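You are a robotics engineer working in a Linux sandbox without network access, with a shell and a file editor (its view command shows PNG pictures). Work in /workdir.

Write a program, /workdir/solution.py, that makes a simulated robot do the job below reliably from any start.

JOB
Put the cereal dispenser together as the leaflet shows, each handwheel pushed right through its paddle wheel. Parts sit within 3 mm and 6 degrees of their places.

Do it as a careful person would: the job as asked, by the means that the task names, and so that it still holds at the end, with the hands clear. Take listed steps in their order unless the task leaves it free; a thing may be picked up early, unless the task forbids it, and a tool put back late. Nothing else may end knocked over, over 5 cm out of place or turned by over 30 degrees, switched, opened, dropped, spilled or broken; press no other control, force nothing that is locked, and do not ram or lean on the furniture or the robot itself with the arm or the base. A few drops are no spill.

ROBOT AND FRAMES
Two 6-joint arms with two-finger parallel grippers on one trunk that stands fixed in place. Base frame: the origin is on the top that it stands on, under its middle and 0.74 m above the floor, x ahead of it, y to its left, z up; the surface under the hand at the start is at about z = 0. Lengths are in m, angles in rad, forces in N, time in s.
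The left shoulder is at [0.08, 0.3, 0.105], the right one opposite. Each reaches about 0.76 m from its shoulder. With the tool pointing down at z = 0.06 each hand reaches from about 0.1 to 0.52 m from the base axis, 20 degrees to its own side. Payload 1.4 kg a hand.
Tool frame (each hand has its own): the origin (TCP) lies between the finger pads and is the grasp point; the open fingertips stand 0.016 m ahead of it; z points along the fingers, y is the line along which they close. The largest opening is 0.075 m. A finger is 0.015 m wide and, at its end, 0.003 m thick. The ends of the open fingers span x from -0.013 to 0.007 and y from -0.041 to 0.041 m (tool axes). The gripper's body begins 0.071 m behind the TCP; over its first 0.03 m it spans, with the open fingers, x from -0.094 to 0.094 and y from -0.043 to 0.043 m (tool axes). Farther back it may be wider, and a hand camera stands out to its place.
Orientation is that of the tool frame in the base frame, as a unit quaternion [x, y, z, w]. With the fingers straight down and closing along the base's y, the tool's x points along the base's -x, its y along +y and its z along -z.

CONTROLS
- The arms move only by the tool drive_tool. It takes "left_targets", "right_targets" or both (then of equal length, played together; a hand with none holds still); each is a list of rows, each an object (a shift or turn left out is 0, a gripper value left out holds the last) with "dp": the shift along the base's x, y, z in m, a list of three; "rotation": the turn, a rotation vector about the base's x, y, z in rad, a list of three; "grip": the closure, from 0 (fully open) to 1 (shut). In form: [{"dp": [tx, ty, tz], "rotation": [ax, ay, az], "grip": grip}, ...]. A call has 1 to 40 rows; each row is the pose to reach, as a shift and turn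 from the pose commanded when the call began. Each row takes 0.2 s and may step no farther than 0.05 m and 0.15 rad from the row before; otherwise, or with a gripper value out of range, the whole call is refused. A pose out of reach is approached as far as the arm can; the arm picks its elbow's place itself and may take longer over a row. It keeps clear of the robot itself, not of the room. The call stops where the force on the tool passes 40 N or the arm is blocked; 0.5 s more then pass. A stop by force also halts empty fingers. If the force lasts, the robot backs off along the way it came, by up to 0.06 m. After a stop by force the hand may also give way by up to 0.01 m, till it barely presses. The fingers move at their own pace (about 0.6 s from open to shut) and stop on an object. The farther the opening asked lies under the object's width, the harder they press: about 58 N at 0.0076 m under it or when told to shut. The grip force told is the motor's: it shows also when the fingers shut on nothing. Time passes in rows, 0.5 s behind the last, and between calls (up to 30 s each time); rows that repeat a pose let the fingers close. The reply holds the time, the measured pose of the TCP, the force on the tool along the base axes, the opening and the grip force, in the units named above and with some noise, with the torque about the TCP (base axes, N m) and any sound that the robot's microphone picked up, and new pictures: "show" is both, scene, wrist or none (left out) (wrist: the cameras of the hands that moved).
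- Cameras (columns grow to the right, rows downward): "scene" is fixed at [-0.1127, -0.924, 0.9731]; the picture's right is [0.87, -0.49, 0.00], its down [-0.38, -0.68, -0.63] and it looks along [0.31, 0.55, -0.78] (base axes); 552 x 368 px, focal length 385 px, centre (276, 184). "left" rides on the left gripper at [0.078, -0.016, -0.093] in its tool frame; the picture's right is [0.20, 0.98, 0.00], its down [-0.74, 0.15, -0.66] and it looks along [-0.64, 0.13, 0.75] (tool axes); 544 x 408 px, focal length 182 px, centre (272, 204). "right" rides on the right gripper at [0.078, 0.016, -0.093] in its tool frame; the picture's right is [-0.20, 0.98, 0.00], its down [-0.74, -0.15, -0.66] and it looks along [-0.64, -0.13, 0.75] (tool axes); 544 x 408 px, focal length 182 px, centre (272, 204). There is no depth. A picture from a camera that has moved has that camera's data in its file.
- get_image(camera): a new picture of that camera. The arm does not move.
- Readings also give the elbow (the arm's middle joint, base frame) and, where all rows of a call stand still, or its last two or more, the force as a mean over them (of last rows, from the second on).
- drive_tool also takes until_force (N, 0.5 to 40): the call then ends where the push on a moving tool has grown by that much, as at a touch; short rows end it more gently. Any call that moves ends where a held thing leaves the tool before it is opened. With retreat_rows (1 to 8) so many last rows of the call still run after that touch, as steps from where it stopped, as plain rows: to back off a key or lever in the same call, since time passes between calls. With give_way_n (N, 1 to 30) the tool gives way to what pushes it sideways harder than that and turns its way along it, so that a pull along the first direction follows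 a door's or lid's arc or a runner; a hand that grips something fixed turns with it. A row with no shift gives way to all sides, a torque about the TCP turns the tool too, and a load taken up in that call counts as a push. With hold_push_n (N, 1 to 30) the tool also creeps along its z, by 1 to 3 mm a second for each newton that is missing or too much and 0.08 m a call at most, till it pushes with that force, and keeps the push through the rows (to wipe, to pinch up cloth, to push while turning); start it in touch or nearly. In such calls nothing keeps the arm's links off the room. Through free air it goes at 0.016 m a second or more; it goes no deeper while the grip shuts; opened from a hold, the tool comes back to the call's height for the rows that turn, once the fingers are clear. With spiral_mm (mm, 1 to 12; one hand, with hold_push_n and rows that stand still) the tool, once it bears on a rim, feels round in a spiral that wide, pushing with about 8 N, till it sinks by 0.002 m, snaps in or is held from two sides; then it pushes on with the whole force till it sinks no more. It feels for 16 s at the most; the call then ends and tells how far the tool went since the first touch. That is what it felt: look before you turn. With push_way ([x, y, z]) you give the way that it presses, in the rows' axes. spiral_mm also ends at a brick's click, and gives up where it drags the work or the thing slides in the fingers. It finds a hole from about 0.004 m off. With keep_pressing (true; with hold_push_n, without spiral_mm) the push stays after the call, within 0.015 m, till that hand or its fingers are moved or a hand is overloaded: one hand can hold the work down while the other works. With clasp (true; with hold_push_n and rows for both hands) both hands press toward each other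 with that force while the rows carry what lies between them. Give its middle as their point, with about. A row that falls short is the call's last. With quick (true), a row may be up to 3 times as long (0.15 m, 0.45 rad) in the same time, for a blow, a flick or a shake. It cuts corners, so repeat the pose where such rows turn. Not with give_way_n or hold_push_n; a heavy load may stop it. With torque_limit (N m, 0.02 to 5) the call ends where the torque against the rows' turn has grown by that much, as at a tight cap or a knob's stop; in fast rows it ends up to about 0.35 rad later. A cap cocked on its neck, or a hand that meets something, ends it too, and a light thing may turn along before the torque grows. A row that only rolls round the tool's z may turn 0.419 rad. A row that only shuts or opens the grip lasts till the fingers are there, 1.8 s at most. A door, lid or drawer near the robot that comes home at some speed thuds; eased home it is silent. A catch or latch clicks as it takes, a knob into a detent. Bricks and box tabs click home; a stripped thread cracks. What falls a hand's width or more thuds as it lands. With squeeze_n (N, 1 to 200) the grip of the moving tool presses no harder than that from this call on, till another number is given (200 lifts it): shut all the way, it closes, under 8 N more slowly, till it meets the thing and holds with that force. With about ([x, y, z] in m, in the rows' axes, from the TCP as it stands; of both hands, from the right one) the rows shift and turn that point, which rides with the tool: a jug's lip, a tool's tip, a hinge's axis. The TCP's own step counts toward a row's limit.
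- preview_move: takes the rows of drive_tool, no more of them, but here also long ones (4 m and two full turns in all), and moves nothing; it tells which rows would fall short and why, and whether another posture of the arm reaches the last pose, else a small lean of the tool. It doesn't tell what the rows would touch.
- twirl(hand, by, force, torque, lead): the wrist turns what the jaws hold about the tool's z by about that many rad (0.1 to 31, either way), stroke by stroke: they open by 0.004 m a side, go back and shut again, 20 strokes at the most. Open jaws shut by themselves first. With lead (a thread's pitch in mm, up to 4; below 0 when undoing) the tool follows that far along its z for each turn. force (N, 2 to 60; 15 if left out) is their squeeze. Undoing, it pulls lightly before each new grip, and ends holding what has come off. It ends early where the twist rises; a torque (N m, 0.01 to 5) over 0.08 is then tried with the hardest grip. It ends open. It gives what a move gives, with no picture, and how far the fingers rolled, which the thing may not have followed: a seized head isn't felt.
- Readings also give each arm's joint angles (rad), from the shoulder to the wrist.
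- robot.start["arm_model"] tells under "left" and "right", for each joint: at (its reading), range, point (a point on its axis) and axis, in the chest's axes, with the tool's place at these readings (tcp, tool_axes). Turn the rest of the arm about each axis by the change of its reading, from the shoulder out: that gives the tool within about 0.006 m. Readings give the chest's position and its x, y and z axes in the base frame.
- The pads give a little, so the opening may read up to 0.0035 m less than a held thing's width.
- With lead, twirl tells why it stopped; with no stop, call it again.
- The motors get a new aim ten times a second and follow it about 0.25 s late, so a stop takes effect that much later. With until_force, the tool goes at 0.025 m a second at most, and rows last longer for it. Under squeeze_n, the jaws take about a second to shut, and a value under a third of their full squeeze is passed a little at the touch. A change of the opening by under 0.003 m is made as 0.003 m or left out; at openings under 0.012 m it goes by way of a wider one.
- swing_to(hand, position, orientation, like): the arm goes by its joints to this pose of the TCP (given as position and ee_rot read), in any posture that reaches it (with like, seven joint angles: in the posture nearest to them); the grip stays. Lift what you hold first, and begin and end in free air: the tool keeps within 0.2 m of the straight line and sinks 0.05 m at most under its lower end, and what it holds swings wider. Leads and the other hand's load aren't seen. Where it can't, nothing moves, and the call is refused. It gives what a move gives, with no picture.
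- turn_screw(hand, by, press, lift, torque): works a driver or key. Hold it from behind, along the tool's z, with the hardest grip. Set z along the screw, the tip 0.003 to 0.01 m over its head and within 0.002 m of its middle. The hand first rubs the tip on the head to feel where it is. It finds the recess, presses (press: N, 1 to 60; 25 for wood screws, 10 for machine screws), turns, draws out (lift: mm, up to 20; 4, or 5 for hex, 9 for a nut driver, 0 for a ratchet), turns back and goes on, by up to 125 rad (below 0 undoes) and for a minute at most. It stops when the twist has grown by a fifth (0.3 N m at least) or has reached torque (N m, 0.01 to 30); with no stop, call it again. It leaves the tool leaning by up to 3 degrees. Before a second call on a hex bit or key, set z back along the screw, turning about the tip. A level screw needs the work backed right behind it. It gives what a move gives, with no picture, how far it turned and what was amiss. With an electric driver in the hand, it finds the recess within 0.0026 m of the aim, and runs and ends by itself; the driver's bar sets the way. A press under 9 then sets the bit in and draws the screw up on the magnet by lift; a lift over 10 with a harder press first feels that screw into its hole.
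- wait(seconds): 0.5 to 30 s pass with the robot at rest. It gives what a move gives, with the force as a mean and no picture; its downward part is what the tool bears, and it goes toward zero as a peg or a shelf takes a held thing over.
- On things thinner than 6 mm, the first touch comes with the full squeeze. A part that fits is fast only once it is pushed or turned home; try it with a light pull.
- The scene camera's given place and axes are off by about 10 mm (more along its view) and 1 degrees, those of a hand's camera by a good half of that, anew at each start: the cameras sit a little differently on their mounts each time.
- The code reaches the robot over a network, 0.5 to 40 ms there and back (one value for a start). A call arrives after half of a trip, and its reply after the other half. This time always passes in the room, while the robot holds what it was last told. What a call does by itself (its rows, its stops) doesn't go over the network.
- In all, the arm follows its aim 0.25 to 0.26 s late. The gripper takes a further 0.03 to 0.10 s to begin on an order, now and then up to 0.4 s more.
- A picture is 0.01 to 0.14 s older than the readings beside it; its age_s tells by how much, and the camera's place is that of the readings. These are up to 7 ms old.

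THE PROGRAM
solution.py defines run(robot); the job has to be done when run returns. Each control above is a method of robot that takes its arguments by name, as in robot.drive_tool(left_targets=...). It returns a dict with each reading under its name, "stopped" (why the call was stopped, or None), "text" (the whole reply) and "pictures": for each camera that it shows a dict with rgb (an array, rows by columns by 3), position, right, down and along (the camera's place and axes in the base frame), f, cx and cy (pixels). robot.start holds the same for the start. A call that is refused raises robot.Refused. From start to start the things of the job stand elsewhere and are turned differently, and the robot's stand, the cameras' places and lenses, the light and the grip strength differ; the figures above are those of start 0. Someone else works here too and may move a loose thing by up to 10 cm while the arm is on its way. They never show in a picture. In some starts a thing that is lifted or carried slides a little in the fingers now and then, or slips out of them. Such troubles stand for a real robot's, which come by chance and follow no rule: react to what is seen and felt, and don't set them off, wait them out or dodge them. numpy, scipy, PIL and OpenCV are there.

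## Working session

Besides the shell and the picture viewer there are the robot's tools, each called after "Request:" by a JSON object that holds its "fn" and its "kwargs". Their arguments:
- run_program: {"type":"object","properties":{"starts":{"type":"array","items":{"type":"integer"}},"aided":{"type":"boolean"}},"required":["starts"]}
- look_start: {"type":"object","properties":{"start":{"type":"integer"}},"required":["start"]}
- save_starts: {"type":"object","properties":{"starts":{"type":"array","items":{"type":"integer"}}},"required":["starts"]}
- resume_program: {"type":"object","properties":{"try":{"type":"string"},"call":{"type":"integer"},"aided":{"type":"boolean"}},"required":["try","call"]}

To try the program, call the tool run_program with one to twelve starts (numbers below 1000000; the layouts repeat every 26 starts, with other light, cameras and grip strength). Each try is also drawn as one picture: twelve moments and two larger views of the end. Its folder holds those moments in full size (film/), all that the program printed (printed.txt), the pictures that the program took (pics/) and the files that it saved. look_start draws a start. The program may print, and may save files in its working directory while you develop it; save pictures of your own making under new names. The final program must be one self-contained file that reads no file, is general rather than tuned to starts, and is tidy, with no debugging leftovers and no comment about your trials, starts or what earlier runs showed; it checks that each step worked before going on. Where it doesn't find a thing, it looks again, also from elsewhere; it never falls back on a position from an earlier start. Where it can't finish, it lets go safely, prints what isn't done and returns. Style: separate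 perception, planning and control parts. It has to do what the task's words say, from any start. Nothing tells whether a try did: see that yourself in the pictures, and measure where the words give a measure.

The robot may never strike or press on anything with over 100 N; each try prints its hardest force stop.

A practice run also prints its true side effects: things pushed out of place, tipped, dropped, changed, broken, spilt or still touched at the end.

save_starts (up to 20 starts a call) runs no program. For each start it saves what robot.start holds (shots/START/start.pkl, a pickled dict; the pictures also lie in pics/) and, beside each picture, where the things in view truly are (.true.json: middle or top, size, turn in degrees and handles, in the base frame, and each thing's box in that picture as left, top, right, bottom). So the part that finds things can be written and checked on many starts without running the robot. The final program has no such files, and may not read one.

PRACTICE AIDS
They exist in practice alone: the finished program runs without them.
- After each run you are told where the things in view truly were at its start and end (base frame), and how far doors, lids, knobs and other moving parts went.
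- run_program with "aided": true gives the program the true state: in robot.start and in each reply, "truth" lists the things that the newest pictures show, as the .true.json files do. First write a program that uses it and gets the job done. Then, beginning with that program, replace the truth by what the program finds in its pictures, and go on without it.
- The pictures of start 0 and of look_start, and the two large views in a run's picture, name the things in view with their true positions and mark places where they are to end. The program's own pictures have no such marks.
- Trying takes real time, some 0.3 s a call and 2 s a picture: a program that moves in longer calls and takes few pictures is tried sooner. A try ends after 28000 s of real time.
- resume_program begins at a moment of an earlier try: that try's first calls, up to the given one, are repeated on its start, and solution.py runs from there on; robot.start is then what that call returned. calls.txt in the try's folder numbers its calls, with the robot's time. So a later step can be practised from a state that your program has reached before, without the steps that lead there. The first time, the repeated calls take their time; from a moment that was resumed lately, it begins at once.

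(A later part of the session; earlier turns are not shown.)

```bash
cd /workdir && tools/sm 030
```

```text
== 030_start0 513   989 
 st>R trR br>L brR chR chR pwR pwR ohL 
  !255 the orange handwheel does not come in line with its place
  ohL ghR hoR 
  !325 the place for the hopper does not show
  hoR ho>R hoR 
  !384 the place for the hopper does not show x3
  ho>R hoR olR glR FIN
  END tr1.4 br0.0/0.73 ch0.9 ch0.1 pawh1.5 pawh0.9 orha1.0 grha0.8 ho1.3 ho0.9 orli1.3 grli0.9
The dispenser is put together.
== 030_start10 624  1091 
 trR 
  !65 the tray does not go in
  trR brR 
  !102 the right arm stopped: stopped in row 15 (right hand): the held thing left the tool; the commanded p
  brR chR chR pw>R pwR pwR ohL gh>R gh>R gh>R ghR 
  !363 the right arm finds no clear way
  gh>R ghR 
  !386 the right arm finds no clear way
  gh>R ghR 
  !409 the right arm finds no clear way
  gh>R ghR 
  !429 the right arm finds no clear way
  gh>R ghR 
  !446 the right arm finds no clear way
  gh>R ghR 
  !462 the right arm finds no clear way
  gh>R ghR 
  !479 the right arm finds no clear way
  gh>R ghR 
  !495 the right arm finds no clear way
  gh>R ghR 
  !512 the right arm finds no clear way
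  gh>R ghR 
  !529 the right arm finds no clear way
  gh>R ghR 
  !546 the right arm finds no clear way
  gh>R ghR 
  !562 the right arm finds no clear way
  gh>R ghR 
  !579 the right arm finds no clear way
  gh>R ghR 
  !596 the right arm finds no clear way
  gh>R ghR 
  !612 the right arm finds no clear way
  !622 the hands find no way to put the green handwheel in
  END tr0.0 br0.0 ch0.6 ch0.9 pawh0.6 pawh0.9 orha0.3 grha239.3/9.00 ho232.1/9.00 ho242.4/9.00 orli404.1/9.00 grli415.5/9.00
Not done, or not in its place: green handwheel, hopper, hopper, orange lid, green lid.
== 030_start11 604  1153 
 ho>R ho>R st>R trR 
  !116 the tray does not sit right
  trR br>L brR chL ch>R chR pwR pwR ohL 
  !335 it does not show how the orange handwheel sits in the fingers
  ohL ghR hoR hoR 
  !420 the place for the hopper does not show x3
  ho>R hoR 
  !477 the hopper does not sit right
  !491 the place for the hopper does not show
  ho>R hoR olR glR FIN
  END tr1.0 br0.0 ch0.0 ch1.0 pawh1.0 pawh1.0 orha0.8 grha0.8 ho0.0 ho2.1/0.87 orli1.0 grli2.0
The dispenser is put together.
== 030_start2 529  1096 
 br>L ho>R st>R trR brL chR ch>R chR pw>L pwR pwR oh>L ohL ghR hoR hoR olL glR FIN
  END tr1.4/0.82 br1.0 ch1.3 ch1.1 pawh1.1 pawh1.0 orha1.4 ho2.2 ho1.8/0.77 orli3.1 grli1.8
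The dispenser is put together.
== 030_start20 557  1068 
 ho>R st>R trR 
  !105 the tray does not go in
  trR brR 
  !157 the bridge cannot be put there as it is held
  br>R brR chR ch>R chR pw>R pwR pwR ohL ghR hoR hoR 
  !419 the place for the hopper does not show x3
  ho>R hoR olR glR 
  !512 the right arm stopped: stopped in row 6 (right hand): the held thing left the tool; the commanded po
  glR FIN
  END tr1.0 br1.0 ch0.1 ch0.9 pawh0.9 pawh0.1 orha0.8 grha1.0 ho0.1 ho1.4/0.74 orli1.5 grli1.9
The dispenser is put together.
== 030_start25 621  1204 
 st>R trR 
  !91 the tray does not go in
  !113 the right hand has met something x2
  trR br>L brR chR ch>R 
  !233 the right arm stopped: out of reach x6
  ch>R chR pwR pwR ohL ghR hoR hoR 
  !489 the place for the hopper does not show x3
  ho>R hoR olR glR FIN
  END tr1.0 br1.0 ch0.8 ch0.3 pawh0.8 pawh1.2 orha0.9 grha1.3 ho1.5 ho0.8 orli2.2 grli0.8
The dispenser is put together.
== 030_start5  74   162 
 tr>L 
  !19 the tray is not where it was
  !72 the hands find no way to put the tray in
  END br470.2/9.00 ch210.0/9.00 ch306.1/9.00 pawh213.9/9.00 pawh197.1/9.00 orha341.7/9.00 ho271.8/9.00 ho291.7/9.00 orli436.8/9.00 grli399.5/9.00
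Not done, or not in its place: tray, bridge, chute, chute, paddle wheel, paddle wheel, orange handwheel, green handwheel, hopper, hopper, orange lid, green lid.
== 030_start7 828  1885 
 ho>R st>R ho>R st>R trR ch>R br>L brR chR chR pwR pwR ohL 
  !826 the hands find no way to put the green handwheel in
  END tr1.4 br1.0 ch1.0 ch1.1 pawh1.0 pawh0.4 grha351.3/9.00 ho423.1/9.00 ho332.1/9.00 orli390.2/9.00 grli430.5/9.00
Not done, or not in its place: green handwheel, hopper, hopper, orange lid, green lid.
```

```bash
cd /workdir && cat src/a_math.py src/b_shape.py src/c_arm.py
```

```text
"""Assembles the cereal dispenser in the leaflet's order."""
from contextlib import suppress
from itertools import islice

import cv2
import numpy as np
from scipy.sparse import csr_matrix
from scipy.sparse.csgraph import dijkstra
from scipy.spatial.transform import Rotation

# ======================================================================================
# Geometry (poses are 4 x 4 matrices; most functions also take stacks of them)
# ======================================================================================

MM = 0.001
DEG = np.pi / 180
UP = np.array([0.0, 0.0, 1.0])


def rot_about(axis, angle):
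    i, j = (axis + 1) % 3, (axis + 2) % 3
    out = np.zeros(np.shape(angle) + (3, 3))
    out[..., axis, axis] = 1
    out[..., i, i] = out[..., j, j] = np.cos(angle)
    out[..., j, i] = np.sin(angle)
    out[..., i, j] = -out[..., j, i]
    return out


def rot_x(angle):
    return rot_about(0, angle)


def rot_y(angle):
    return rot_about(1, angle)


def rot_z(angle):
    return rot_about(2, angle)


def rot_exp(vector):
    return cv2.Rodrigues(np.asarray(vector, float))[0]


def rot_log(matrix):
    return Rotation.from_matrix(matrix).as_rotvec()


def frame(position=(0, 0, 0), rotation=np.eye(3)):
    pose = np.zeros(np.broadcast_shapes(np.shape(position)[:-1], np.shape(rotation)[:-2]) + (4, 4))
    pose[..., :3, :3], pose[..., :3, 3], pose[..., 3, 3] = rotation, position, 1
    return pose


def at(x=0.0, y=0.0, z=0.0, rotation=np.eye(3)):
    """A pose from millimetres."""
    return frame(np.array([x, y, z]) * MM, rotation)


def turned(rotation):
    return frame(rotation=rotation)


def inverse(pose):
    back = np.swapaxes(pose[..., :3, :3], -1, -2)
    return frame(-(back @ pose[..., :3, 3:])[..., 0], back)


def carry(pose, points):
    moved = np.asarray(points) @ np.swapaxes(pose[..., :3, :3], -1, -2)
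    return moved + (pose[..., None, :3, 3] if pose.ndim > 2 else pose[:3, 3])


def nudged(pose, twist):
    """The pose shifted and turned in its own axes."""
    return pose @ frame(twist[:3], rot_exp(twist[3:]))


def offset(start, end):
    """The twist, in the axes of start, that takes start to end."""
    step = inverse(start) @ end
    return np.concatenate([step[..., :3, 3], rot_log(step[..., :3, :3])], -1)


def shifted(pose, shift):
    return frame(pose[..., :3, 3] + shift, pose[..., :3, :3])


def blend(start, end, share):
    return nudged(start, share * offset(start, end))


def skew(v):
    return np.array([[0, -v[2], v[1]], [v[2], 0, -v[0]], [-v[1], v[0], 0]])


def adjoint(pose):
    """Maps a twist in the pose's own axes to the same motion in its parent's axes."""
    out = np.zeros((6, 6))
    out[:3, :3] = out[3:, 3:] = pose[:3, :3]
    out[:3, 3:] = skew(pose[:3, 3]) @ pose[:3, :3]
    return out


def spread(shift, turn):
    """Standard deviations of a twist from millimetres and degrees, each one number or three."""
    return np.r_[np.broadcast_to(shift, 3) * MM, np.broadcast_to(turn, 3) * DEG]


def norm(v):
    return np.linalg.norm(v, axis=-1)


def unit(v):
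    return v / np.maximum(norm(v), 1e-12)[..., None]


def ramp(values, low, high):
    return np.clip((values - low) / (high - low), 0, 1)


def apart(a, b):
    return norm(a[..., :3, 3] - b[..., :3, 3])


def angle_between(a, b):
    return np.arccos(np.clip((np.sum(a[..., :3, :3] * b[..., :3, :3], (-1, -2)) - 1) / 2, -1, 1))


# ======================================================================================
# Shapes of the parts (millimetres in the calls, metres in the results)
# ======================================================================================

def square(half_x, half_y, corner=0.0):
    """Outline of a rectangle, counter-clockwise, with rounded corners if asked."""
    points = []
    for k, (sx, sy) in enumerate(((1, 1), (-1, 1), (-1, -1), (1, -1))):
        for a in (np.linspace(0, 90, 3) + 90 * k) * DEG if corner else [0.0]:
            points.append((sx * (half_x - corner) + corner * np.cos(a),
                           sy * (half_y - corner) + corner * np.sin(a)))
    return np.array(points)


def circle(radius, sides=20):
    a = np.arange(sides) * 2 * np.pi / sides
    return radius * 1.006 * np.c_[np.cos(a), np.sin(a)]


ALONG_Y = turned(rot_x(-np.pi / 2))


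class Shape:
    """Triangles that hide what lies behind them, edges to look for, and boxes to keep clear of."""

    def __init__(self, colour, clear=False):
        self.colour, self.clear = colour, clear
        self.triangles = np.zeros((0, 3, 3))
        self.edges = np.zeros((0, 4, 3))
        self.outline_only = np.zeros(0, bool)
        self.edge_colours, self.bevels = [], np.zeros(0)
        self.boxes = []

    def add_edge(self, a, b, left, right, outline_only, colour, bevel=0.0):
        self.bevels = np.append(self.bevels, bevel * MM)
        self.edges = np.concatenate([self.edges, [[a, b, left, right]]])
        self.outline_only = np.append(self.outline_only, outline_only)
        self.edge_colours.append(colour or self.colour)

    def loft(self, rings, pose=np.eye(4), caps=(-1, 1), round_sides=False, soft=(), unseen=(),
             solid=True, colour=None, bevel=0.0):
        """Skins a list of (outline, height).

        A cap is the z direction that the end face looks along, or 0 for none. Soft rings and round
        sides show only where they are the outline; unseen rings are never looked for. The bevel is
        the radius by which the edges, or those of each ring, are rounded.
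        """
        loops = [carry(pose, np.c_[o, np.full(len(o), z)] * MM) for o, z in rings]
        count, bevels = len(loops[0]), np.broadcast_to(bevel, len(rings))
        ahead = (np.arange(count) + 1) % count
        bands = [unit(np.cross(hi[ahead] - lo, hi - lo[ahead])) for lo, hi in zip(loops, loops[1:])]
        ends = [np.tile(pose[:3, 2] * cap, (count, 1)) if cap else band
                for cap, band in zip(caps, (bands[0], bands[-1]))]
        faces = []
        for lo, hi, band in zip(loops, loops[1:], bands):
            for i, j in enumerate(ahead):
                faces += [(lo[i], lo[j], hi[j]), (lo[i], hi[j], hi[i])]
                self.add_edge(lo[j], hi[j], band[i], band[j], round_sides, colour, 0.0 if round_sides else bevels[0])
        normals = [ends[0]] + bands + [ends[1]]
        for k, loop in enumerate(loops):
            if k not in unseen:
                for i, j in enumerate(ahead):
                    self.add_edge(loop[i], loop[j], normals[k][i], normals[k + 1][i], k in soft, colour, bevels[k])
        for cap, loop in zip(caps, (loops[0], loops[-1])):
            if cap and solid:
                faces += [(loop[0], loop[i], loop[i + 1])[::cap] for i in range(1, count - 1)]
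        self.triangles = np.concatenate([self.triangles, faces])

    def block(self, half_x, half_y, low, high, pose=np.eye(4), **options):
        self.loft([(square(half_x, half_y), low), (square(half_x, half_y), high)], pose, **options)

    def plate(self, half_x, half_y, z, pose=np.eye(4), facing=1):
        """A face without edges."""
        p = carry(pose, np.c_[square(half_x, half_y), np.full(4, z)] * MM)
        self.triangles = np.concatenate([self.triangles, [p[[0, 1, 2]][::facing], p[[0, 2, 3]][::facing]]])

    def mark(self, outline, pose, colour=None):
        """A line drawn on a face that looks along the pose's z."""
        loop = carry(pose, np.c_[outline, np.zeros(len(outline))] * MM)
        for a, b in zip(loop, np.roll(loop, -1, 0)):
            self.add_edge(a, b, pose[:3, 2], pose[:3, 2], False, colour or "any")

    def keep_clear(self, half_x, half_y, low, high, x=0.0, y=0.0):
        self.boxes.append(np.array([[x, y, (low + high) / 2], [half_x, half_y, (high - low) / 2]]) * MM)

    def keep_walls_clear(self, half_x, half_y, low, high):
        for side in (-1, 1):
            self.keep_clear(half_x, 1.5, low, high, y=side * (half_y - 1.5))
            self.keep_clear(1.5, half_y, low, high, x=side * (half_x - 1.5))

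    def skin(self, spacing=26 * MM):
        """Points spread over the boxes."""
        points = []
        for centre, half in self.boxes:
            lines = [np.linspace(-h, h, int(2 * h / spacing) + 2) if h > 3 * MM else [0.0] for h in half]
            points += list(centre + np.stack(np.meshgrid(*lines), -1).reshape(-1, 3))
        return np.array(points)[np.unique(np.round(np.array(points) / (9 * MM)), axis=0, return_index=True)[1]]


# ======================================================================================
# The arms' geometry
# ======================================================================================

SIDES = {"right": 1, "left": -1}
LOWER = np.array([-2.583, -1.535, 0.035, -1.535, 0.035, -2.059])
UPPER = np.array([3.019, 2.059, 3.054, 1.535, 3.106, 2.059])
UPPER_ARM, FOREARM, WRIST_DROP = 0.264, np.array([0.245, 0.0, 0.06]), 0.074
WRIST_TO_TOOL = np.array([-0.044, 0.0, -0.1662])
FINGERS_DOWN = np.diag([-1.0, 1.0, -1.0])
WIDEST = 0.075

FINGER_BALLS = np.array([  # x, distance outside the pad, z, radius
    (3.5, 1.5, 13.5, 2.5), (-3, 1.5, 13.5, 2.5), (-9, 2, 8, 3), (3, 2.5, 3, 3.5), (-16, 3, -2, 4),
    (1, 4.5, -12, 5.5), (-25, 4.5, -12, 5.5), (-2, 8, -29, 9), (-21, 8, -29, 9), (-40, 8, -31, 9),
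    (-6, 12, -54, 13), (-32, 12, -54, 13), (-58, 12, -56, 13), (-82, 12, -67, 13)]) * MM
BODY_BALLS = np.array(  # x, y toward the camera's side, z, radius
    [(x, y, -84, 16) for x in (-8, -44, -80) for y in (-33, 0, 33)]
    + [(-44, 0, -115, 33), (-44, 0, -145, 33), (5, 5, -121, 11), (32, 9, -116, 11), (58, 13, -110, 11),
       (87, 17, -103, 22)]) * MM
LINK_RADII = np.array([38, 36, 36, 44, 36, 34, 34, 34, 38, 40, 36]) * MM
FINGER_COUNT = 2 * len(FINGER_BALLS)


def arm_root(hand):
    return np.array([0.06, -0.3 * SIDES[hand], 0.105])


def arm_chain(hand, q):
    """A point on each joint's axis, the axes, and the tool's pose."""
    s, q = SIDES[hand], np.moveaxis(q, -1, 0)
    turn = rot_z(s * q[0])
    shoulder = arm_root(hand) + 0.02 * turn[..., 0]
    elbow = shoulder + UPPER_ARM * (turn @ rot_y(q[1]))[..., 2]
    wrist = elbow + turn @ rot_y(q[1] + q[2] - np.pi / 2) @ FOREARM
    pitched = turn @ rot_y(q[1] + q[2] + q[3] - np.pi)
    knuckle = wrist - WRIST_DROP * pitched[..., 2]
    rolled = pitched @ rot_x(-s * (q[4] - np.pi / 2)) @ rot_z(-s * q[5])
    points = np.stack([shoulder - 0.02 * turn[..., 0], shoulder, elbow, wrist, knuckle, knuckle], -2)
    axes = np.stack([s * turn[..., 2]] + 3 * [turn[..., 1]] + [-s * pitched[..., 0], -s * rolled[..., 2]], -2)
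    return points, axes, frame(knuckle + rolled @ WRIST_TO_TOOL, rolled @ FINGERS_DOWN)


def tool_pose(hand, q):
    return arm_chain(hand, q)[2]


def jacobian(hand, q, pose):
    """The twist of a pose that rides on the tool, in its own axes, for a turn of each joint."""
    points, axes, _ = arm_chain(hand, q)
    return np.r_[(np.cross(axes, pose[:3, 3] - points) @ pose[:3, :3]).T, (axes @ pose[:3, :3]).T]


def joints_for(hand, pose):
    """Joint angles for a tool pose, with the elbow up; the elbow is straight beyond the arm's length."""
    s, rolled = SIDES[hand], pose[..., :3, :3] @ FINGERS_DOWN
    x, y, z = np.moveaxis(pose[..., :3, 3] - rolled @ WRIST_TO_TOOL - arm_root(hand), -1, 0)
    heading = np.arctan2(y, x)
    local = rot_z(-heading) @ rolled
    lean = np.arcsin(np.clip(-local[..., 1, 2], -1, 1))
    pitch, roll = np.arctan2(local[..., 0, 2], local[..., 2, 2]), np.arctan2(local[..., 1, 0], local[..., 1, 1])
    out, up = np.hypot(x, y) - 0.02 + WRIST_DROP * np.sin(pitch), z + WRIST_DROP * np.cos(pitch)
    forearm = norm(FOREARM)
    cosine = np.clip((out ** 2 + up ** 2 - UPPER_ARM ** 2 - forearm ** 2) / (2 * UPPER_ARM * forearm), -1, 1)
    bend = np.arccos(cosine)
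    shoulder = np.arctan2(out, up) - np.arctan2(forearm * np.sin(bend), UPPER_ARM + forearm * cosine)
    elbow = bend + np.arctan2(FOREARM[2], FOREARM[0])
    return np.stack([s * heading, shoulder, elbow, pitch + np.pi - shoulder - elbow, np.pi / 2 - s * lean, -s * roll], -1)


def joint_room(q):
    """How far the joints are from their stops, the elbow from being straight and the wrist from locking."""
    stops = np.minimum(q - LOWER, UPPER - q).min(-1)
    forearm = q[..., 1] + q[..., 2]
    knuckle = (0.02 + UPPER_ARM * np.sin(q[..., 1]) + FOREARM[0] * np.sin(forearm) - FOREARM[2] * np.cos(forearm)
               + WRIST_DROP * np.sin(forearm + q[..., 3]))
    return np.min([stops, (q[..., 2] - 0.72) / 2, (1.2 - np.abs(q[..., 4] - np.pi / 2)) / 2, 3.5 * (knuckle - 0.04)], 0)


def gripper_balls(hand, opening):
    """Balls (x, y, z, radius) that fill the fingers, then the gripper's body and camera."""
    finger = FINGER_BALLS + [0, opening / 2, 0, 0]
    return np.concatenate([finger, finger * [1, -1, 1, 1], BODY_BALLS * [1, SIDES[hand], 1, 1]])


def link_centres(points, axes):
    """Centres of the balls that fill the upper arm, the forearm and the wrist."""
    shoulder, elbow, wrist, knuckle = (points[..., k, :] for k in (1, 2, 3, 4))
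    across = unit(np.cross(wrist - elbow, axes[..., 2, :]))
    crook = elbow + 0.23 * (wrist - elbow) + 0.055 * across
    ahead = np.cross(axes[..., 3, :], unit(wrist - knuckle))
    centres = [shoulder + share * (elbow - shoulder) for share in (0.3, 0.53, 0.76, 1.0)]
    centres += [crook + share * (wrist - crook) for share in (0.0, 0.25, 0.5, 0.75, 1.0)]
    return np.stack(centres + [knuckle, knuckle + 0.06 * ahead], -2)


def arm_balls(hand, q, opening):
    points, axes, tool = arm_chain(hand, q)
    gripper = gripper_balls(hand, opening)
    centres = np.concatenate([carry(tool, gripper[:, :3]), link_centres(points, axes)], -2)
    return centres, np.r_[gripper[:, 3], LINK_RADII]
```

```bash
cd /workdir && cat src/m_control.py src/n_handle.py
```

```text
# ======================================================================================
# Control: moving an arm and its fingers
# ======================================================================================

TREMOR = np.array([1.3, 1.0, -1.0, 1.0, 1.0, 1.0])
ROW_SHIFT, ROW_TURN, MOST_ROWS, STOP_GAP = 0.048, 0.145, 40, 1.2 * DEG


class Trouble(Exception):
    """Something did not work as planned."""


class Change(Trouble):
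    """A thing has moved or slipped, so the plan no longer holds."""


class DeadEnd(Exception):
    """The job cannot be finished."""


def dead_bands(q):
    """How far each joint's aim has to lead before it moves; shoulder and elbow stick more as they bear more."""
    upper = UPPER_ARM * np.sin(q[..., 1])
    fore = (rot_y(q[..., 1] + q[..., 2] - np.pi / 2) @ FOREARM)[..., 0]
    bands = np.zeros(q.shape) + [0.4, 0.45, 0.75, 1.42, 1.0, 0.78]
    bands[..., 1] += np.abs(4.5 * upper + 3.0 * fore + 0.1)
    bands[..., 2] += np.abs(2.1 * fore)
    return bands * DEG


def paced(q, durations):
    """Resamples postures so that each step lasts one row; the durations of the given steps are in rows."""
    clock = np.r_[0, np.cumsum(durations + 1e-9)]
    ticks = np.linspace(0, clock[-1], int(np.ceil(clock[-1])) + 1)[1:]
    return np.stack([np.interp(ticks, clock, joint) for joint in q.T], 1)


class Arm:
    """Drives one arm to true poses. Its aim is the posture last commanded, as the motors read it."""

    def __init__(self, robot, world, hand):
        self.robot, self.world, self.hand, self.tool = robot, world, hand, world.tools[hand]
        self.aim, self.reply, self.vigour = self.tool.q.copy(), robot.start, np.ones(6)

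    def send(self, rows, grip=None):
        base, poses = tool_pose(self.hand, self.aim), tool_pose(self.hand, rows)
        targets = [{"dp": (pose[:3, 3] - base[:3, 3]).tolist(), "rotation": rot_log(pose[:3, :3] @ base[:3, :3].T).tolist()}
                   for pose in poses]
        if grip is not None:
            targets[0]["grip"] = float(np.clip(1 - grip / WIDEST, 0, 1))
        try:
            self.reply = self.robot.drive_tool(**{self.hand + "_targets": targets})
        except self.robot.Refused as refusal:
            raise Trouble(f"a move was refused: {refusal}") from refusal
        self.world.note(self.reply)
        hitch = self.reply["stopped"] or ("short by" in self.reply["text"] and "out of reach")
        self.aim = self.tool.q.copy() if hitch else rows[-1].copy()
        if hitch:
            raise Trouble(f"the {self.hand} arm stopped: {hitch}")

    def readings_for(self, pose):
        """The joints' readings for a true pose. Where a joint is at its stop, the tool leans rather than leave its place."""
        q, error = joints_for(self.hand, pose) - self.tool.misreading(), self.tool.misreading()
        free = (q > LOWER + STOP_GAP) & (q < UPPER - STOP_GAP)
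        q = np.clip(q, LOWER + STOP_GAP, UPPER - STOP_GAP)
        for _ in range(0 if free.all() else 4):
            reached, weights = tool_pose(self.hand, q + error), 1 / spread(1, 3)
            slopes = jacobian(self.hand, q + error, reached)[:, free] * weights[:, None]
            q[free] += np.linalg.lstsq(slopes, offset(reached, pose) * weights, rcond=1e-3)[0]
        return q

    def drive(self, rows, grip=None):
        """Runs through postures, as the motors read them, with more rows where a step is too long."""
        steps, rows = [], np.clip(rows, LOWER + STOP_GAP, UPPER - STOP_GAP)
        for a, b in zip([self.aim, *rows], rows):
            poses = tool_pose(self.hand, np.array([a, b]))
            count = int(max(apart(*poses) / ROW_SHIFT, angle_between(*poses) / ROW_TURN)) + 1
            steps += list(np.linspace(a, b, count + 1)[1:])
        for chunk in np.array_split(np.array(steps), (len(steps) - 1) // MOST_ROWS + 1):
            self.send(chunk, grip)

    def trembling(self, rows, tail):
        """Adds the small to and fro that frees the joints from their friction, dying away over the tail."""
        sizes = np.r_[np.full(len(rows), 1.65), np.linspace(1.95, 1.05, tail), 0]
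        rows = np.concatenate([rows, np.repeat(rows[-1:], tail + 1, 0)])
        return rows + (sizes * (-1) ** np.arange(len(rows)))[:, None] * TREMOR * self.vigour * dead_bands(rows)

    def learn_from_rest(self):
        """In free air and after a tremor the arm should rest where it is aimed; a joint that stuck needs more vigour."""
        errors = self.tool.q - self.aim
        self.vigour = np.clip(self.vigour + 0.15 * ramp(np.abs(errors), 0.25 * DEG, 0.5 * DEG) - 0.03, 0.95, 1.35)
        self.aim += 0.6 * errors

    def travel(self, path, body, grip=None, settle=False):
        """Follows true postures, slower where little room is left and toward the ends."""
        q = dense(path, 0.006)
        poses = tool_pose(self.hand, q)
        turns_by = angle_between(poses[1:], poses[:-1])
        strides = np.maximum(apart(poses[1:], poses[:-1]), 0.2 * turns_by)
        gone = np.cumsum(strides)
        speeds = np.minimum(np.clip(0.8 * body.clearance(q[1:]), 0.011, 0.04), 0.01 + 0.6 * np.minimum(gone, gone[-1] - gone))
        rows = paced(q, np.maximum(strides / speeds, np.maximum(turns_by, np.abs(np.diff(q, axis=0)).max(1)) / 0.125))
        lead = 0.8 * dead_bands(rows) * np.tanh(np.diff(rows, axis=0, prepend=q[:1]) / 0.006)
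        rows = rows - self.tool.misreading()
        self.drive(np.concatenate([rows + lead, self.trembling(rows[-1:], 7) if settle else rows[-1:] + lead[-1:]]), grip)
        self.aim = np.clip(self.aim, self.tool.q - 3 * DEG, self.tool.q + 3 * DEG)
        if settle:
            self.learn_from_rest()

    def glide(self, targets, step=4 * MM, tail=8, free=True):
        """Moves the tool straight through true poses, freed from friction."""
        poses = [self.tool.pose()]
        for target in targets:
            start = poses[-1]
            count = int(max(apart(start, target), 0.12 * angle_between(start, target)) / step) + 1
            poses += [blend(start, target, share) for share in np.linspace(0, 1, count + 1)[1:]]
        rows = np.array([self.readings_for(pose) for pose in poses[1:]])
        lead = 0.2 * dead_bands(rows) * np.tanh(np.diff(rows, axis=0, prepend=self.tool.q[None]) / 0.006)
        lead[-1] = 0
        self.drive(self.trembling(rows + lead, tail))
        if free:
            if apart(self.tool.pose(), poses[-1]) > 6 * MM and norm(self.reply[self.hand + "_contact_force"]) > 12:
                raise Trouble(f"the {self.hand} hand has met something")
            self.learn_from_rest()

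    def circle(self, target, along, radius):
        """Leads the tool once round a true pose, across the way along which it presses."""
        across = np.linalg.svd(along[None])[2][1:]
        angles = np.linspace(0, 2.5 * np.pi, 11)
        radii = radius * np.r_[0.6, np.ones(9), 0.5]
        shifts = radii[:, None] * np.c_[np.cos(angles), np.sin(angles)] @ across
        rows = joints_for(self.hand, shifted(target, np.r_[shifts, [0 * along]])) - self.tool.misreading()
        self.drive(self.trembling(rows, 2))

    def haul(self, path):
        """Moves the tool along true poses against a drag, aiming ahead by as much as the soft joints give."""
        lead, k = np.zeros(6), 0
        for _ in range(len(path) + 8):
            wanted = self.readings_for(path[k])
            self.drive(np.linspace(self.aim, wanted + lead, 4)[1:])
            lead = np.clip(lead + 0.7 * (wanted - self.tool.q), -22 * DEG, 22 * DEG)
            behind = apart(self.tool.pose(), path[k])
            if k == len(path) - 1 and behind < 4 * MM:
                break
            k = min(k + (behind < 0.012), len(path) - 1)

    def relax(self):
        count = int(np.abs(self.aim - self.tool.q).max() / (3 * DEG)) + 1
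        self.drive(np.linspace(self.aim, self.tool.q, count + 1)[1:])

    def grip(self, opening):
        self.send(self.aim[None], opening)


# ======================================================================================
# Control: taking a part, putting it in its place and checking that it is there
# ======================================================================================

PRESS = 2.5 * MM


class Hand:
    """One arm, guided by the eyes."""

    def __init__(self, robot, world, eyes, name):
        self.world, self.eyes, self.name = world, eyes, name
        self.arm, self.tool = Arm(robot, world, name), world.tools[name]
        self.gripped = None

    def look(self, watched=()):
        return self.eyes.look(self.name, watched)

    def body(self, opening=0.0):
        """The arm, with what it holds, in the room as it is now."""
        idle = self.world.tools[other(self.name)]
        room = Room(self.world.layout(), self.world.rests + arm_boxes(idle.hand, idle.joints()))
        load = [carry(part.local, part.kind.skin) for part in self.world.known() if part.parent is self.tool]
        return Body(self.tool, room, max(opening, self.tool.opening), *load)

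    def go(self, goal, grip=None, settle=False, short=0.0):
        """Goes to a tool pose, or stops that far short of it. Tells whether there was a way to go."""
        body = self.body(grip or 0.0)
        path = Route(body, self.tool.joints(), joints_for(self.name, goal)).find()
        if path is None:
            raise Trouble(f"the {self.name} arm finds no clear way")
        path = dense(path, 0.01)
        count = np.flatnonzero(apart(tool_pose(self.name, path), goal) >= short).max(initial=0)
        if count:
            self.arm.travel(path[:count + 1], body, grip, settle)
        return count > 0

    def park(self):
        if np.abs(self.tool.joints() - PARKED[self.name]).max() > 8 * DEG:
            self.go(tool_pose(self.name, PARKED[self.name]))

    def rise(self):
        """Goes straight up from the start, over everything that stands on the table."""
        start = self.tool.pose()
        outward = unit((start[:3, 3] - arm_root(self.name)) * [1, 1, 0])
        pitched = rot_exp(np.cross(outward, UP) * 22 * DEG) @ start[:3, :3]
        poses = np.array([start, shifted(start, 0.015 * UP), frame(start[:3, 3] + 0.1 * UP - 0.04 * outward, pitched)])
        self.arm.travel(joints_for(self.name, poses), self.body())

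    def withdraw(self, shift):
        self.arm.glide([shifted(self.tool.pose(), shift)], step=5 * MM, tail=3, free=False)

    def confirm(self, part, expected):
        """Makes sure that a part still lies where the plan has it. Tells whether it showed."""
        sight = self.look([part])
        if part.misses or not part.known:
            raise Change(f"the {part.name} is not where it was")
        part.relabel(part.pose(), expected)
        if apart(part.pose(), expected) > 0.012 or angle_between(part.pose(), expected) > 10 * DEG:
            raise Change(f"the {part.name} has moved")
        return part in sight.fits

    def approach(self, part, hold):
        """Brings the open hand over a part, with a look from a safe distance on the way."""
        relative = inverse(hold.place.pose) @ hold.tool
        hover = lambda: shifted(part.pose() @ relative, hold.back)
        if self.go(hover(), hold.grasp.opening, short=0.08):
            self.confirm(part, hold.place.pose)
        self.go(hover(), hold.grasp.opening, settle=True)
        for _ in range(3):
            if not self.confirm(part, hold.place.pose):
                raise Trouble(f"the {part.name} does not show from above")
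            if apart(self.tool.pose(), hover()) < 6 * MM:
                break
            self.arm.glide([hover()])
        return hover(), part.pose() @ relative

    def close_on(self, part, hover, target, grasp):
        self.arm.glide([hover, target], step=5 * MM)
        if apart(self.tool.pose(), target) > 1.5 * MM:
            self.arm.glide([target])
        self.arm.grip(0.0)
        if abs(self.tool.opening + 1.2 * MM - grasp.width) > 4 * MM:
            raise Trouble(f"the fingers did not close on the {part.name} as they should")

    def take(self, part, hold):
        hover, target = self.approach(part, hold)
        try:
            self.close_on(part, hover, target, hold.grasp)
        except Trouble:
            self.arm.relax()
            self.arm.grip(hold.grasp.opening)
            self.withdraw(hover[:3, 3] - self.tool.pose()[:3, 3])
            raise
        variants = part.kind.symmetries @ hold.grasp.pose
        actual = inverse(part.pose()) @ self.tool.pose()
        nominal = variants[np.argmin(angle_between(variants, actual) + 10 * apart(variants, actual))]
        grasp = nudged(nominal, offset(nominal, actual) * [1, 0, 1, 0, 1, 0])
        part.put(self.tool, inverse(grasp), spread((2, 0.7, 2), (1.5, 3, 1.5)))
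        part.grasp, self.gripped = hold.grasp, self.tool.opening
        self.withdraw(hold.place.way)
        self.watch_held(part)

    def watch_held(self, part, others=()):
        """Sees how a part sits in the fingers now, and whether some others have moved. Tells what showed."""
        part.loosen(spread((0.5, 0.2, 0.5), (0.3, 0.6, 0.3)))
        sight = self.look([part, *others])
        if part.misses == 1:
            sight = self.look([part, *others])
        if self.has_lost(part):
            raise Change(f"the {part.name} has slipped out of the fingers")
        return sight.fits

    def has_lost(self, part):
        return self.tool.opening < self.gripped - 5 * MM or (part.misses > 1 and self.tool.opening < 0.5 * self.gripped + 0.3 * MM)

    def carry_near(self, part, place):
        """Carries a part toward its place, and makes sure from a safe distance that nothing has moved there."""
        supports = [(support, support.pose()) for support in place.supports]
        if self.go(shifted(place.pose, place.way) @ inverse(part.local), short=0.11):
            self.eyes.look("scene")
            self.watch_held(part, place.supports[-1:])
        if any(not support.known or apart(support.pose(), pose) > 0.015 for support, pose in supports):
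            raise Change("the stand has moved")

    def vantage(self, part, seat):
        """A tool pose near the front of a seat from which its supports show past the held part."""
        front, body = seat.pose_at(norm(seat.way)) @ inverse(part.local), self.body()
        poses = shifted(front, np.mgrid[-0.06:0.07:0.03, -0.06:0.07:0.03, 0.02:0.06:0.03].reshape(3, -1).T)
        q = joints_for(self.name, poses)
        poses = poses[(body.spare(q) > 0.1) & (body.clearance(q) > 0.02)]
        merits = [min(self.eyes.would_show(self.name, pose, seat.place().supports).sum(), 200) - 1500 * apart(pose, front) for pose in poses]
        for pose in poses[np.argsort(merits)[::-1]]:
            if Route(body, *joints_for(self.name, np.array([pose, front]))).is_straight(0.01):
                return pose
        return front

    def align(self, part, seat):
        """Brings a held part right in front of its seat, looking and correcting in turn."""
        ready = seat.depth + 3 * MM
        for _ in range(4):
            for _ in range(4):
                self.arm.glide([seat.pose_at(ready) @ inverse(part.local)])
                across, along = seat.misfit(ready)
                if across < 1.0 * MM and abs(along) < 2 * MM:
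                    break
            self.watch_held(part)
            if part.misses > 1:
                raise Trouble(f"it does not show how the {part.name} sits in the fingers")
            if seat.misfit(ready)[0] < 1.2 * MM:
                return
        if seat.misfit(ready)[0] > 3 * MM:
            raise Trouble(f"the {part.name} does not come in line with its place")

    def press(self, part, seat, gap, slack):
        """Moves a held part on till that gap is left, feeling round where it bears on a rim. Tells if it got there."""
        target = lambda beyond: seat.pose_at(gap or -beyond) @ inverse(part.local)
        self.arm.glide([target(PRESS)], step=2 * MM, tail=5, free=False)
        for radius, beyond in seat.feels:
            if seat.misfit(gap)[1] < (0.8 * slack if gap else seat.snug):
                break
            self.arm.circle(target(beyond), seat.direction(), radius)
        self.watch_held(part)
        return seat.misfit(gap)[1] < slack

    def insert(self, part, seat):
        front, supports = lambda: seat.pose_at(norm(seat.way)) @ inverse(part.local), seat.place().supports
        self.go(self.vantage(part, seat))
        if not set(supports) & set(self.watch_held(part, supports[-1:])):
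            raise Trouble(f"the place for the {part.name} does not show")
        self.go(front(), settle=True)
        for _ in range(3):
            self.align(part, seat)
            if all(self.press(part, seat, *stage) for stage in seat.stages()):
                return
            self.withdraw((seat.depth + 3 * MM - seat.misfit(0.0)[1]) * seat.direction())
        self.arm.glide([front()], tail=3)
        raise Trouble(f"the {part.name} does not go in")

    def set_down(self, part, place):
        tool = lambda shift: shifted(place.pose, shift) @ inverse(part.local)
        self.go(tool(place.way))
        self.watch_held(part)
        self.arm.glide([tool(place.way / 3), tool(-1.5 * MM * UP)], tail=4, free=False)

    def slide(self, part, place):
        """Draws a heavy part over the table."""
        start = level(part.pose(), part.kind)
        count = int(max(apart(start, place.pose), part.kind.radius * angle_between(start, place.pose)) / 0.01) + 1
        self.arm.haul([blend(start, place.pose, k / count) @ inverse(start) @ self.tool.pose() for k in range(1, count + 1)])
        part.loosen(spread((3, 1, 3), (2, 6, 2)))
        self.watch_held(part)

    def let_go(self, part, seat):
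        self.arm.relax()
        self.arm.grip(part.grasp.release())
        if seat:
            part.put(seat.support.part, seat.local, seat.play)
        else:
            part.lay(level(part.pose(), part.kind), 5, 4)

    def put(self, part, hold, seat):
        """Brings a held part to its place and lets go. Tells whether it then showed."""
        if seat:
            self.carry_near(part, hold.place)
            self.insert(part, seat)
        elif hold.place.way.any():
            self.carry_near(part, hold.place)
            self.set_down(part, hold.place)
        else:
            self.slide(part, hold.place)
        self.let_go(part, seat)
        self.withdraw(hold.back)
        return part in self.look([part]).fits


def level(pose, kind):
    """The resting pose nearest to a pose."""
    lies = np.concatenate([lie @ kind.symmetries for lie in kind.lies])
    lie = lies[np.argmax(lies[:, 2, :3] @ pose[2, :3])]
    turn = pose[:3, :3] @ lie[:3, :3].T
    flat = rot_z(np.arctan2(turn[1, 0] - turn[0, 1], turn[0, 0] + turn[1, 1]))
    return frame(np.r_[pose[:2, 3], lie[2, 3]], flat @ lie[:3, :3])
```

```bash
cd /workdir && cat src/p_job.py src/f_world.py
```

```text
# ======================================================================================
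# The job: looking round, moving one part after the other, and coping with troubles
# ======================================================================================

SURVEY = {"left": (-55, -10), "right": (65, 25, -25, -70)}
WHOLE_TABLE = np.mgrid[0.1:0.5:0.1, -0.7:0.31:0.1, 0:1].reshape(3, -1).T
MOST_STEPS, DOUBTFUL = 70, 0.95


class Job:
    def __init__(self, robot):
        self.world = World(robot.start)
        self.eyes = Eyes(robot, self.world)
        self.hands = {name: Hand(robot, self.world, self.eyes, name) for name in SIDES}
        self.planner = None
        for camera in ("scene", "left", "right"):
            self.eyes.study(camera, robot.start["pictures"][camera])

    def survey(self):
        for hand in self.hands.values():
            hand.rise()
        for name, azimuths in SURVEY.items():
            for k, azimuth in enumerate(azimuths):
                lookout = tool_pose(name, posture(name, azimuth * DEG, np.array(0.17), np.array(0.205), 20 * DEG))
                self.hands[name].go(lookout, WIDEST * (1 - k % 2 * 0.6))
                self.hands[name].look()
            self.hands[name].park()
        self.eyes.look("scene")
        self.search()
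        self.world.drop_spares()
        self.world.rests = [(part.pose() @ at(0, 28, -7), (16, 7, 10)) for part in self.world.known() if "handwheel" in part.name]
        self.planner = Planner(self.world)

    def look_from(self, candidates, visited, watched=()):
        """Looks from the first of the lookouts that a hand gets to."""
        for _, name, pose in candidates[:3]:
            visited.append((name, pose))
            with suppress(Trouble):
                self.hands[other(name)].park()
                self.hands[name].go(pose, WIDEST)
                return self.hands[name].look(watched).fits
        return {}

    def search(self):
        """Looks from one place after another for the parts whose places are not known."""
        visited = []
        for count in range(1, 15):
            if not self.world.missing():
                break
            lost = [part.middle() * [1, 1, 0] for part in self.world.missing() if part.pose()[:2, 3].any()]
            self.look_from(lookouts(self.world, np.array(lost) if lost and count % 5 else WHOLE_TABLE, visited), visited)
            if count % 4 == 0:
                self.eyes.look("scene")

    def inspect(self, seats, visited):
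        """Looks at seated parts from where they show best. Tells which of them showed."""
        parts = [seat.part for seat in seats]
        near = lookouts(self.world, np.array([part.middle() for part in parts]), visited)[:40]
        shown = lambda entry: entry[0] * np.minimum(self.eyes.would_show(*entry[1:], parts), 120).sum()
        return set(self.look_from(sorted(near, key=shown, reverse=True), visited, parts))

    def verify(self, seat, shown):
        """Looks again at a part that did not show in its seat, or seemed to be off it, and reopens the seat if it is."""
        part, visited = seat.part, []
        for _ in range(3):
            if shown and len(visited) >= (2 if seat.fault() > DOUBTFUL else seat.shallow):
                break
            shown = part in self.inspect([seat], visited)
        if not shown and part.misses > 2:
            part.lose()
            raise Change(f"the {part.name} is not in its place")
        if seat.fault() > DOUBTFUL and part.times_moved < MOST_MOVES:
            part.unseat()
            raise Change(f"the {part.name} does not sit right")

    def carry_out(self, move):
        hand, part, hold = self.hands[move.put.hand], move.part, move.take
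        self.hands[other(hand.name)].park()
        try:
            if not part.held():
                hand.take(part, move.take)
            hold = move.put
            put = move.put if part is self.planner.stand else self.planner.as_held(move)
            if put is None:
                raise Trouble(f"the {part.name} cannot be put there as it is held")
            part.relabel(put.tool @ part.local, put.place.pose)
            shown = hand.put(part, put, move.seat)
        except Change:
            raise
        except Trouble:
            self.world.setbacks.append(hold)
            raise
        part.times_moved += 1
        if move.seat:
            self.verify(move.seat, shown)

    def recover(self):
        """After a trouble, finds out whether the hands still have what they held."""
        for part in self.world.held():
            hand = self.hands[part.parent.hand]
            hand.look([part])
            hand.look([part])
            if hand.has_lost(part):
                part.lose()
            elif part is self.planner.stand:
                with suppress(Trouble):
                    hand.let_go(part, None)
        self.eyes.look("scene")

    def last_check(self):
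        """Looks over the whole dispenser, and again at each part on its outside that seems to have shifted."""
        seats, visited, shown = self.planner.seats, [], set()
        for _ in range(3):
            shown |= self.inspect([seat for seat in seats if seat.part not in shown and seat.part.name != "paddle wheel"] or seats, visited)
        for seat in seats:
            if "lid" in seat.part.name or "handwheel" in seat.part.name:
                self.verify(seat, seat.part in shown)

    def step(self):
        """Does the next thing that is to be done. Tells whether there was one."""
        if not self.world.held():
            self.search()
        if not self.planner.open_seats():
            self.last_check()
            return False
        move = self.planner.next_move()
        if move is None:
            raise DeadEnd(f"the hands find no way to put the {self.planner.open_seats()[0].part.name} in")
        self.carry_out(move)
        return True

    def assemble(self):
        self.survey()
        for _ in range(MOST_STEPS):
            try:
                if not self.step():
                    return
            except Trouble as trouble:
                print(f"Trying again, as {trouble}.")
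                self.recover()
        raise DeadEnd("too many attempts have failed")

    def finish(self):
        """Lays down what is still held, takes the hands away and tells what is not done."""
        for _ in range(3):
            for part in self.world.held():
                move = next(filter(self.planner.has_routes, self.planner.lay_down(part)), None)
                if move:
                    with suppress(Trouble):
                        self.carry_out(move)
        for hand in self.hands.values():
            with suppress(Trouble):
                hand.park()
        if self.planner is None:
            print("Not done: nothing has been put together.")
            return
        undone = [seat.part.name for seat in self.planner.seats if not seat.taken() or seat.fault() > 1]
        print(f"Not done, or not in its place: {', '.join(undone)}." if undone else "The dispenser is put together.")


def run(robot):
    job = Job(robot)
    try:
        job.assemble()
    except (DeadEnd, Trouble) as reason:
        print(f"Stopping, as {reason}.")
    finally:
        job.finish()


# ======================================================================================
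# Perception: what is believed about the arms, the cameras and the parts (a Kalman filter)
# ======================================================================================

class Belief:
    """The joint covariance of the errors of everything that is estimated."""

    def __init__(self):
        self.covariance, self.members = np.zeros((0, 0)), []

    def enrol(self, member, deviations):
        start = len(self.covariance)
        self.covariance = np.pad(self.covariance, (0, len(deviations)))
        self.members.append(member)
        slots = slice(start, len(self.covariance))
        self.covariance[slots, slots] = np.diag(deviations ** 2)
        return slots

    def change(self, slots, mapping, added):
        self.covariance[slots] = mapping @ self.covariance[slots]
        self.covariance[:, slots] = self.covariance[:, slots] @ mapping.T
        self.covariance[slots, slots] += added

    def doubt(self, twists, floor):
        return twists @ self.covariance @ twists.T + np.diag(floor ** 2)

    def learn(self, twists, fit, floor):
        weights, pull = fit.likelihood()
        gain = self.covariance @ twists.T @ np.linalg.inv(np.eye(6) + weights @ self.doubt(twists, floor))
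        self.covariance -= gain @ weights @ twists @ self.covariance
        self.covariance = (self.covariance + self.covariance.T) / 2
        change = gain @ pull
        for member in self.members:
            member.correct(change[member.slots])


class Node:
    """A pose that is estimated relative to its parent, or to the robot's base if it has none."""

    def __init__(self, belief, parent, local, deviations):
        self.belief, self.parent, self.local = belief, parent, local
        self.slots = belief.enrol(self, deviations)

    def pose(self):
        return self.local if self.parent is None else self.parent.pose() @ self.local

    def twists(self):
        """The twist of this pose, in its own axes, for each of the belief's errors."""
        if self.parent is None:
            out = np.zeros((6, len(self.belief.covariance)))
        else:
            out = adjoint(inverse(self.local)) @ self.parent.twists()
        out[:, self.slots] += np.eye(6)
        return out

    def correct(self, change):
        self.local = nudged(self.local, change)

    def looseness(self, deviations):
        """The covariance of a doubt given in the parent's axes; what a tool holds turns about the fingers."""
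        back = inverse(self.local)
        root = adjoint(back if isinstance(self.parent, Tool) else turned(back[:3, :3])) * deviations
        return root @ root.T

    def loosen(self, deviations, kept=1.0):
        self.belief.change(self.slots, kept * np.eye(6), self.looseness(deviations))

    def put(self, parent, local, deviations):
        self.parent, self.local = parent, local
        self.loosen(deviations, kept=0.0)


class Tool:
    """Where a tool truly is: its joints read wrong by a fixed part and by one that changes with posture."""

    FIXED = np.array([1.5, 1.5, 1.5, 1.8, 1.8, 2.5]) * DEG
    CHANGING = np.array([0.2, 0.3, 0.3, 0.35, 0.35, 0.35]) * DEG

    def __init__(self, belief, hand, q, opening):
        self.belief, self.hand, self.q, self.opening = belief, hand, q, opening
        self.errors = np.zeros(12)
        self.slots = belief.enrol(self, np.r_[self.FIXED, self.CHANGING])

    def misreading(self):
        return self.errors[:6] + self.errors[6:]

    def joints(self):
        return self.q + self.misreading()

    def pose(self):
        return tool_pose(self.hand, self.joints())

    def spare(self, q):
        """The joints' room in a true posture; their stops go by the readings."""
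        return joint_room(q - self.misreading())

    def twists(self):
        out = np.zeros((6, len(self.belief.covariance)))
        out[:, self.slots] = np.tile(jacobian(self.hand, self.joints(), self.pose()), 2)
        return out

    def correct(self, change):
        self.errors += change

    def moved(self, q, opening):
        kept = np.exp(-min(0.02, 4 * norm(q - self.q)) - norm(q - self.q) / 1.2)
        self.errors[6:] *= kept
        changing = slice(self.slots.start + 6, self.slots.stop)
        self.belief.change(changing, kept * np.eye(6), np.diag(self.CHANGING ** 2 * (1 - kept ** 2)))
        self.q, self.opening = q, opening


class Part(Node):
    """A part of the dispenser. Its parent is the tool that holds it or the part that it sits on."""

    def __init__(self, belief, name, kind):
        super().__init__(belief, None, at(), np.zeros(6))
        self.name, self.kind, self.known = name, kind, False
        self.misses = self.sightings = self.credit = self.holes_seen = self.times_moved = 0
        self.grasp, self.fallen = None, False

    def held(self):
        return isinstance(self.parent, Tool)

    def seated(self):
        return isinstance(self.parent, Part)

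    def middle(self):
        return carry(self.pose(), self.kind.middle)

    def lay(self, pose, shift, turn):
        """Believes the part to lie on the table, within that many millimetres and degrees."""
        self.put(None, pose, spread((shift, shift, 0.3), (0.3, 0.3, turn)))
        self.known, self.misses = True, 0

    def unseat(self):
        """Believes the part to hang loosely where it is."""
        self.put(None, self.pose(), spread(2, 2))

    def lose(self):
        """Believes the part to have fallen from where it was."""
        self.put(None, self.pose(), spread(50, 30))
        self.known, self.fallen = False, True

    def relabel(self, pose, wanted):
        """Takes that one of its alike orientations which brings the pose nearest to the wanted one."""
        self.turn_axes(self.kind.symmetries[np.argmin(angle_between(pose @ self.kind.symmetries, wanted))])

    def turn_axes(self, turn):
        self.local = self.local @ turn
        self.belief.change(self.slots, adjoint(inverse(turn)), 0.0)

    def overlaps(self, other):
        points = carry(inverse(other.pose()) @ self.pose(), self.kind.skin)
        low, high = other.kind.skin.min(0) + 4 * MM, other.kind.skin.max(0) - 4 * MM
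        return np.mean(np.all((points > low - [0, 0, 0.01]) & (points < high), 1)) > 0.12


def joints_read(reply, hand):
    """The posture as the motors read it; the tool's pose tells it more steadily than the joints' angles."""
    return joints_for(hand, frame(reply[hand + "_position"], Rotation.from_quat(reply[hand + "_ee_rot"]).as_matrix()))


SPARE_HOPPERS = 2


class World:
    """Everything that is believed. At first it has room for more hoppers than there are, as they are easily mistaken."""

    def __init__(self, start):
        self.belief = Belief()
        self.tools = {hand: Tool(self.belief, hand, joints_read(start, hand), start[hand + "_finger_gap"]) for hand in SIDES}
        self.cameras = {"scene": Node(self.belief, None, View(start["pictures"]["scene"]).told_pose, spread((9, 9, 15), 1.0))}
        for hand, tool in self.tools.items():
            mount = inverse(tool.pose()) @ View(start["pictures"][hand]).told_pose
            self.cameras[hand] = Node(self.belief, tool, mount, spread((4.5, 4.5, 7), 0.55))
        chute, paddle, hopper = chute_kind(), paddle_kind(), hopper_kind()
        kinds = [("stand", stand_kind()), ("tray", tray_kind()), ("bridge", bridge_kind())]
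        for colour in ("orange", "green"):
            kinds += [("chute", chute), ("paddle wheel", paddle), ("hopper", hopper),
                      (colour + " handwheel", handwheel_kind(colour)), (colour + " lid", lid_kind(colour))]
        self.parts = [Part(self.belief, name, kind) for name, kind in kinds + SPARE_HOPPERS * [("hopper", hopper)]]
        self.rests, self.setbacks, self.bare_spots = [], [], []

    def note(self, reply):
        for hand, tool in self.tools.items():
            tool.moved(joints_read(reply, hand), reply[hand + "_finger_gap"])

    def named(self, name):
        return [part for part in self.parts if part.name == name]

    def known(self):
        return [part for part in self.parts if part.known]

    def held(self):
        return [part for part in self.parts if part.held()]

    def forget(self, part):
        """Notes that a hand's camera has not found a part where it was believed to lie."""
        part.known = False
        self.bare_spots.append((part.kind, part.pose()))

    def best_hoppers(self):
        return sorted(self.named("hopper"), key=lambda part: -part.credit * part.known)[:2]

    def drop_spares(self):
        self.parts = [part for part in self.parts if part.name != "hopper" or part in self.best_hoppers()]

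    def missing(self):
        """The parts whose places are not known for sure."""
        parts = [part for part in self.parts if part.name != "hopper"] + self.best_hoppers()
        return [part for part in parts if not part.known or part.misses and part.parent is None or part.sightings < 1 + part.kind.shape.clear]

    def layout(self):
        return {part: part.pose() for part in self.known() if not part.held()}
```

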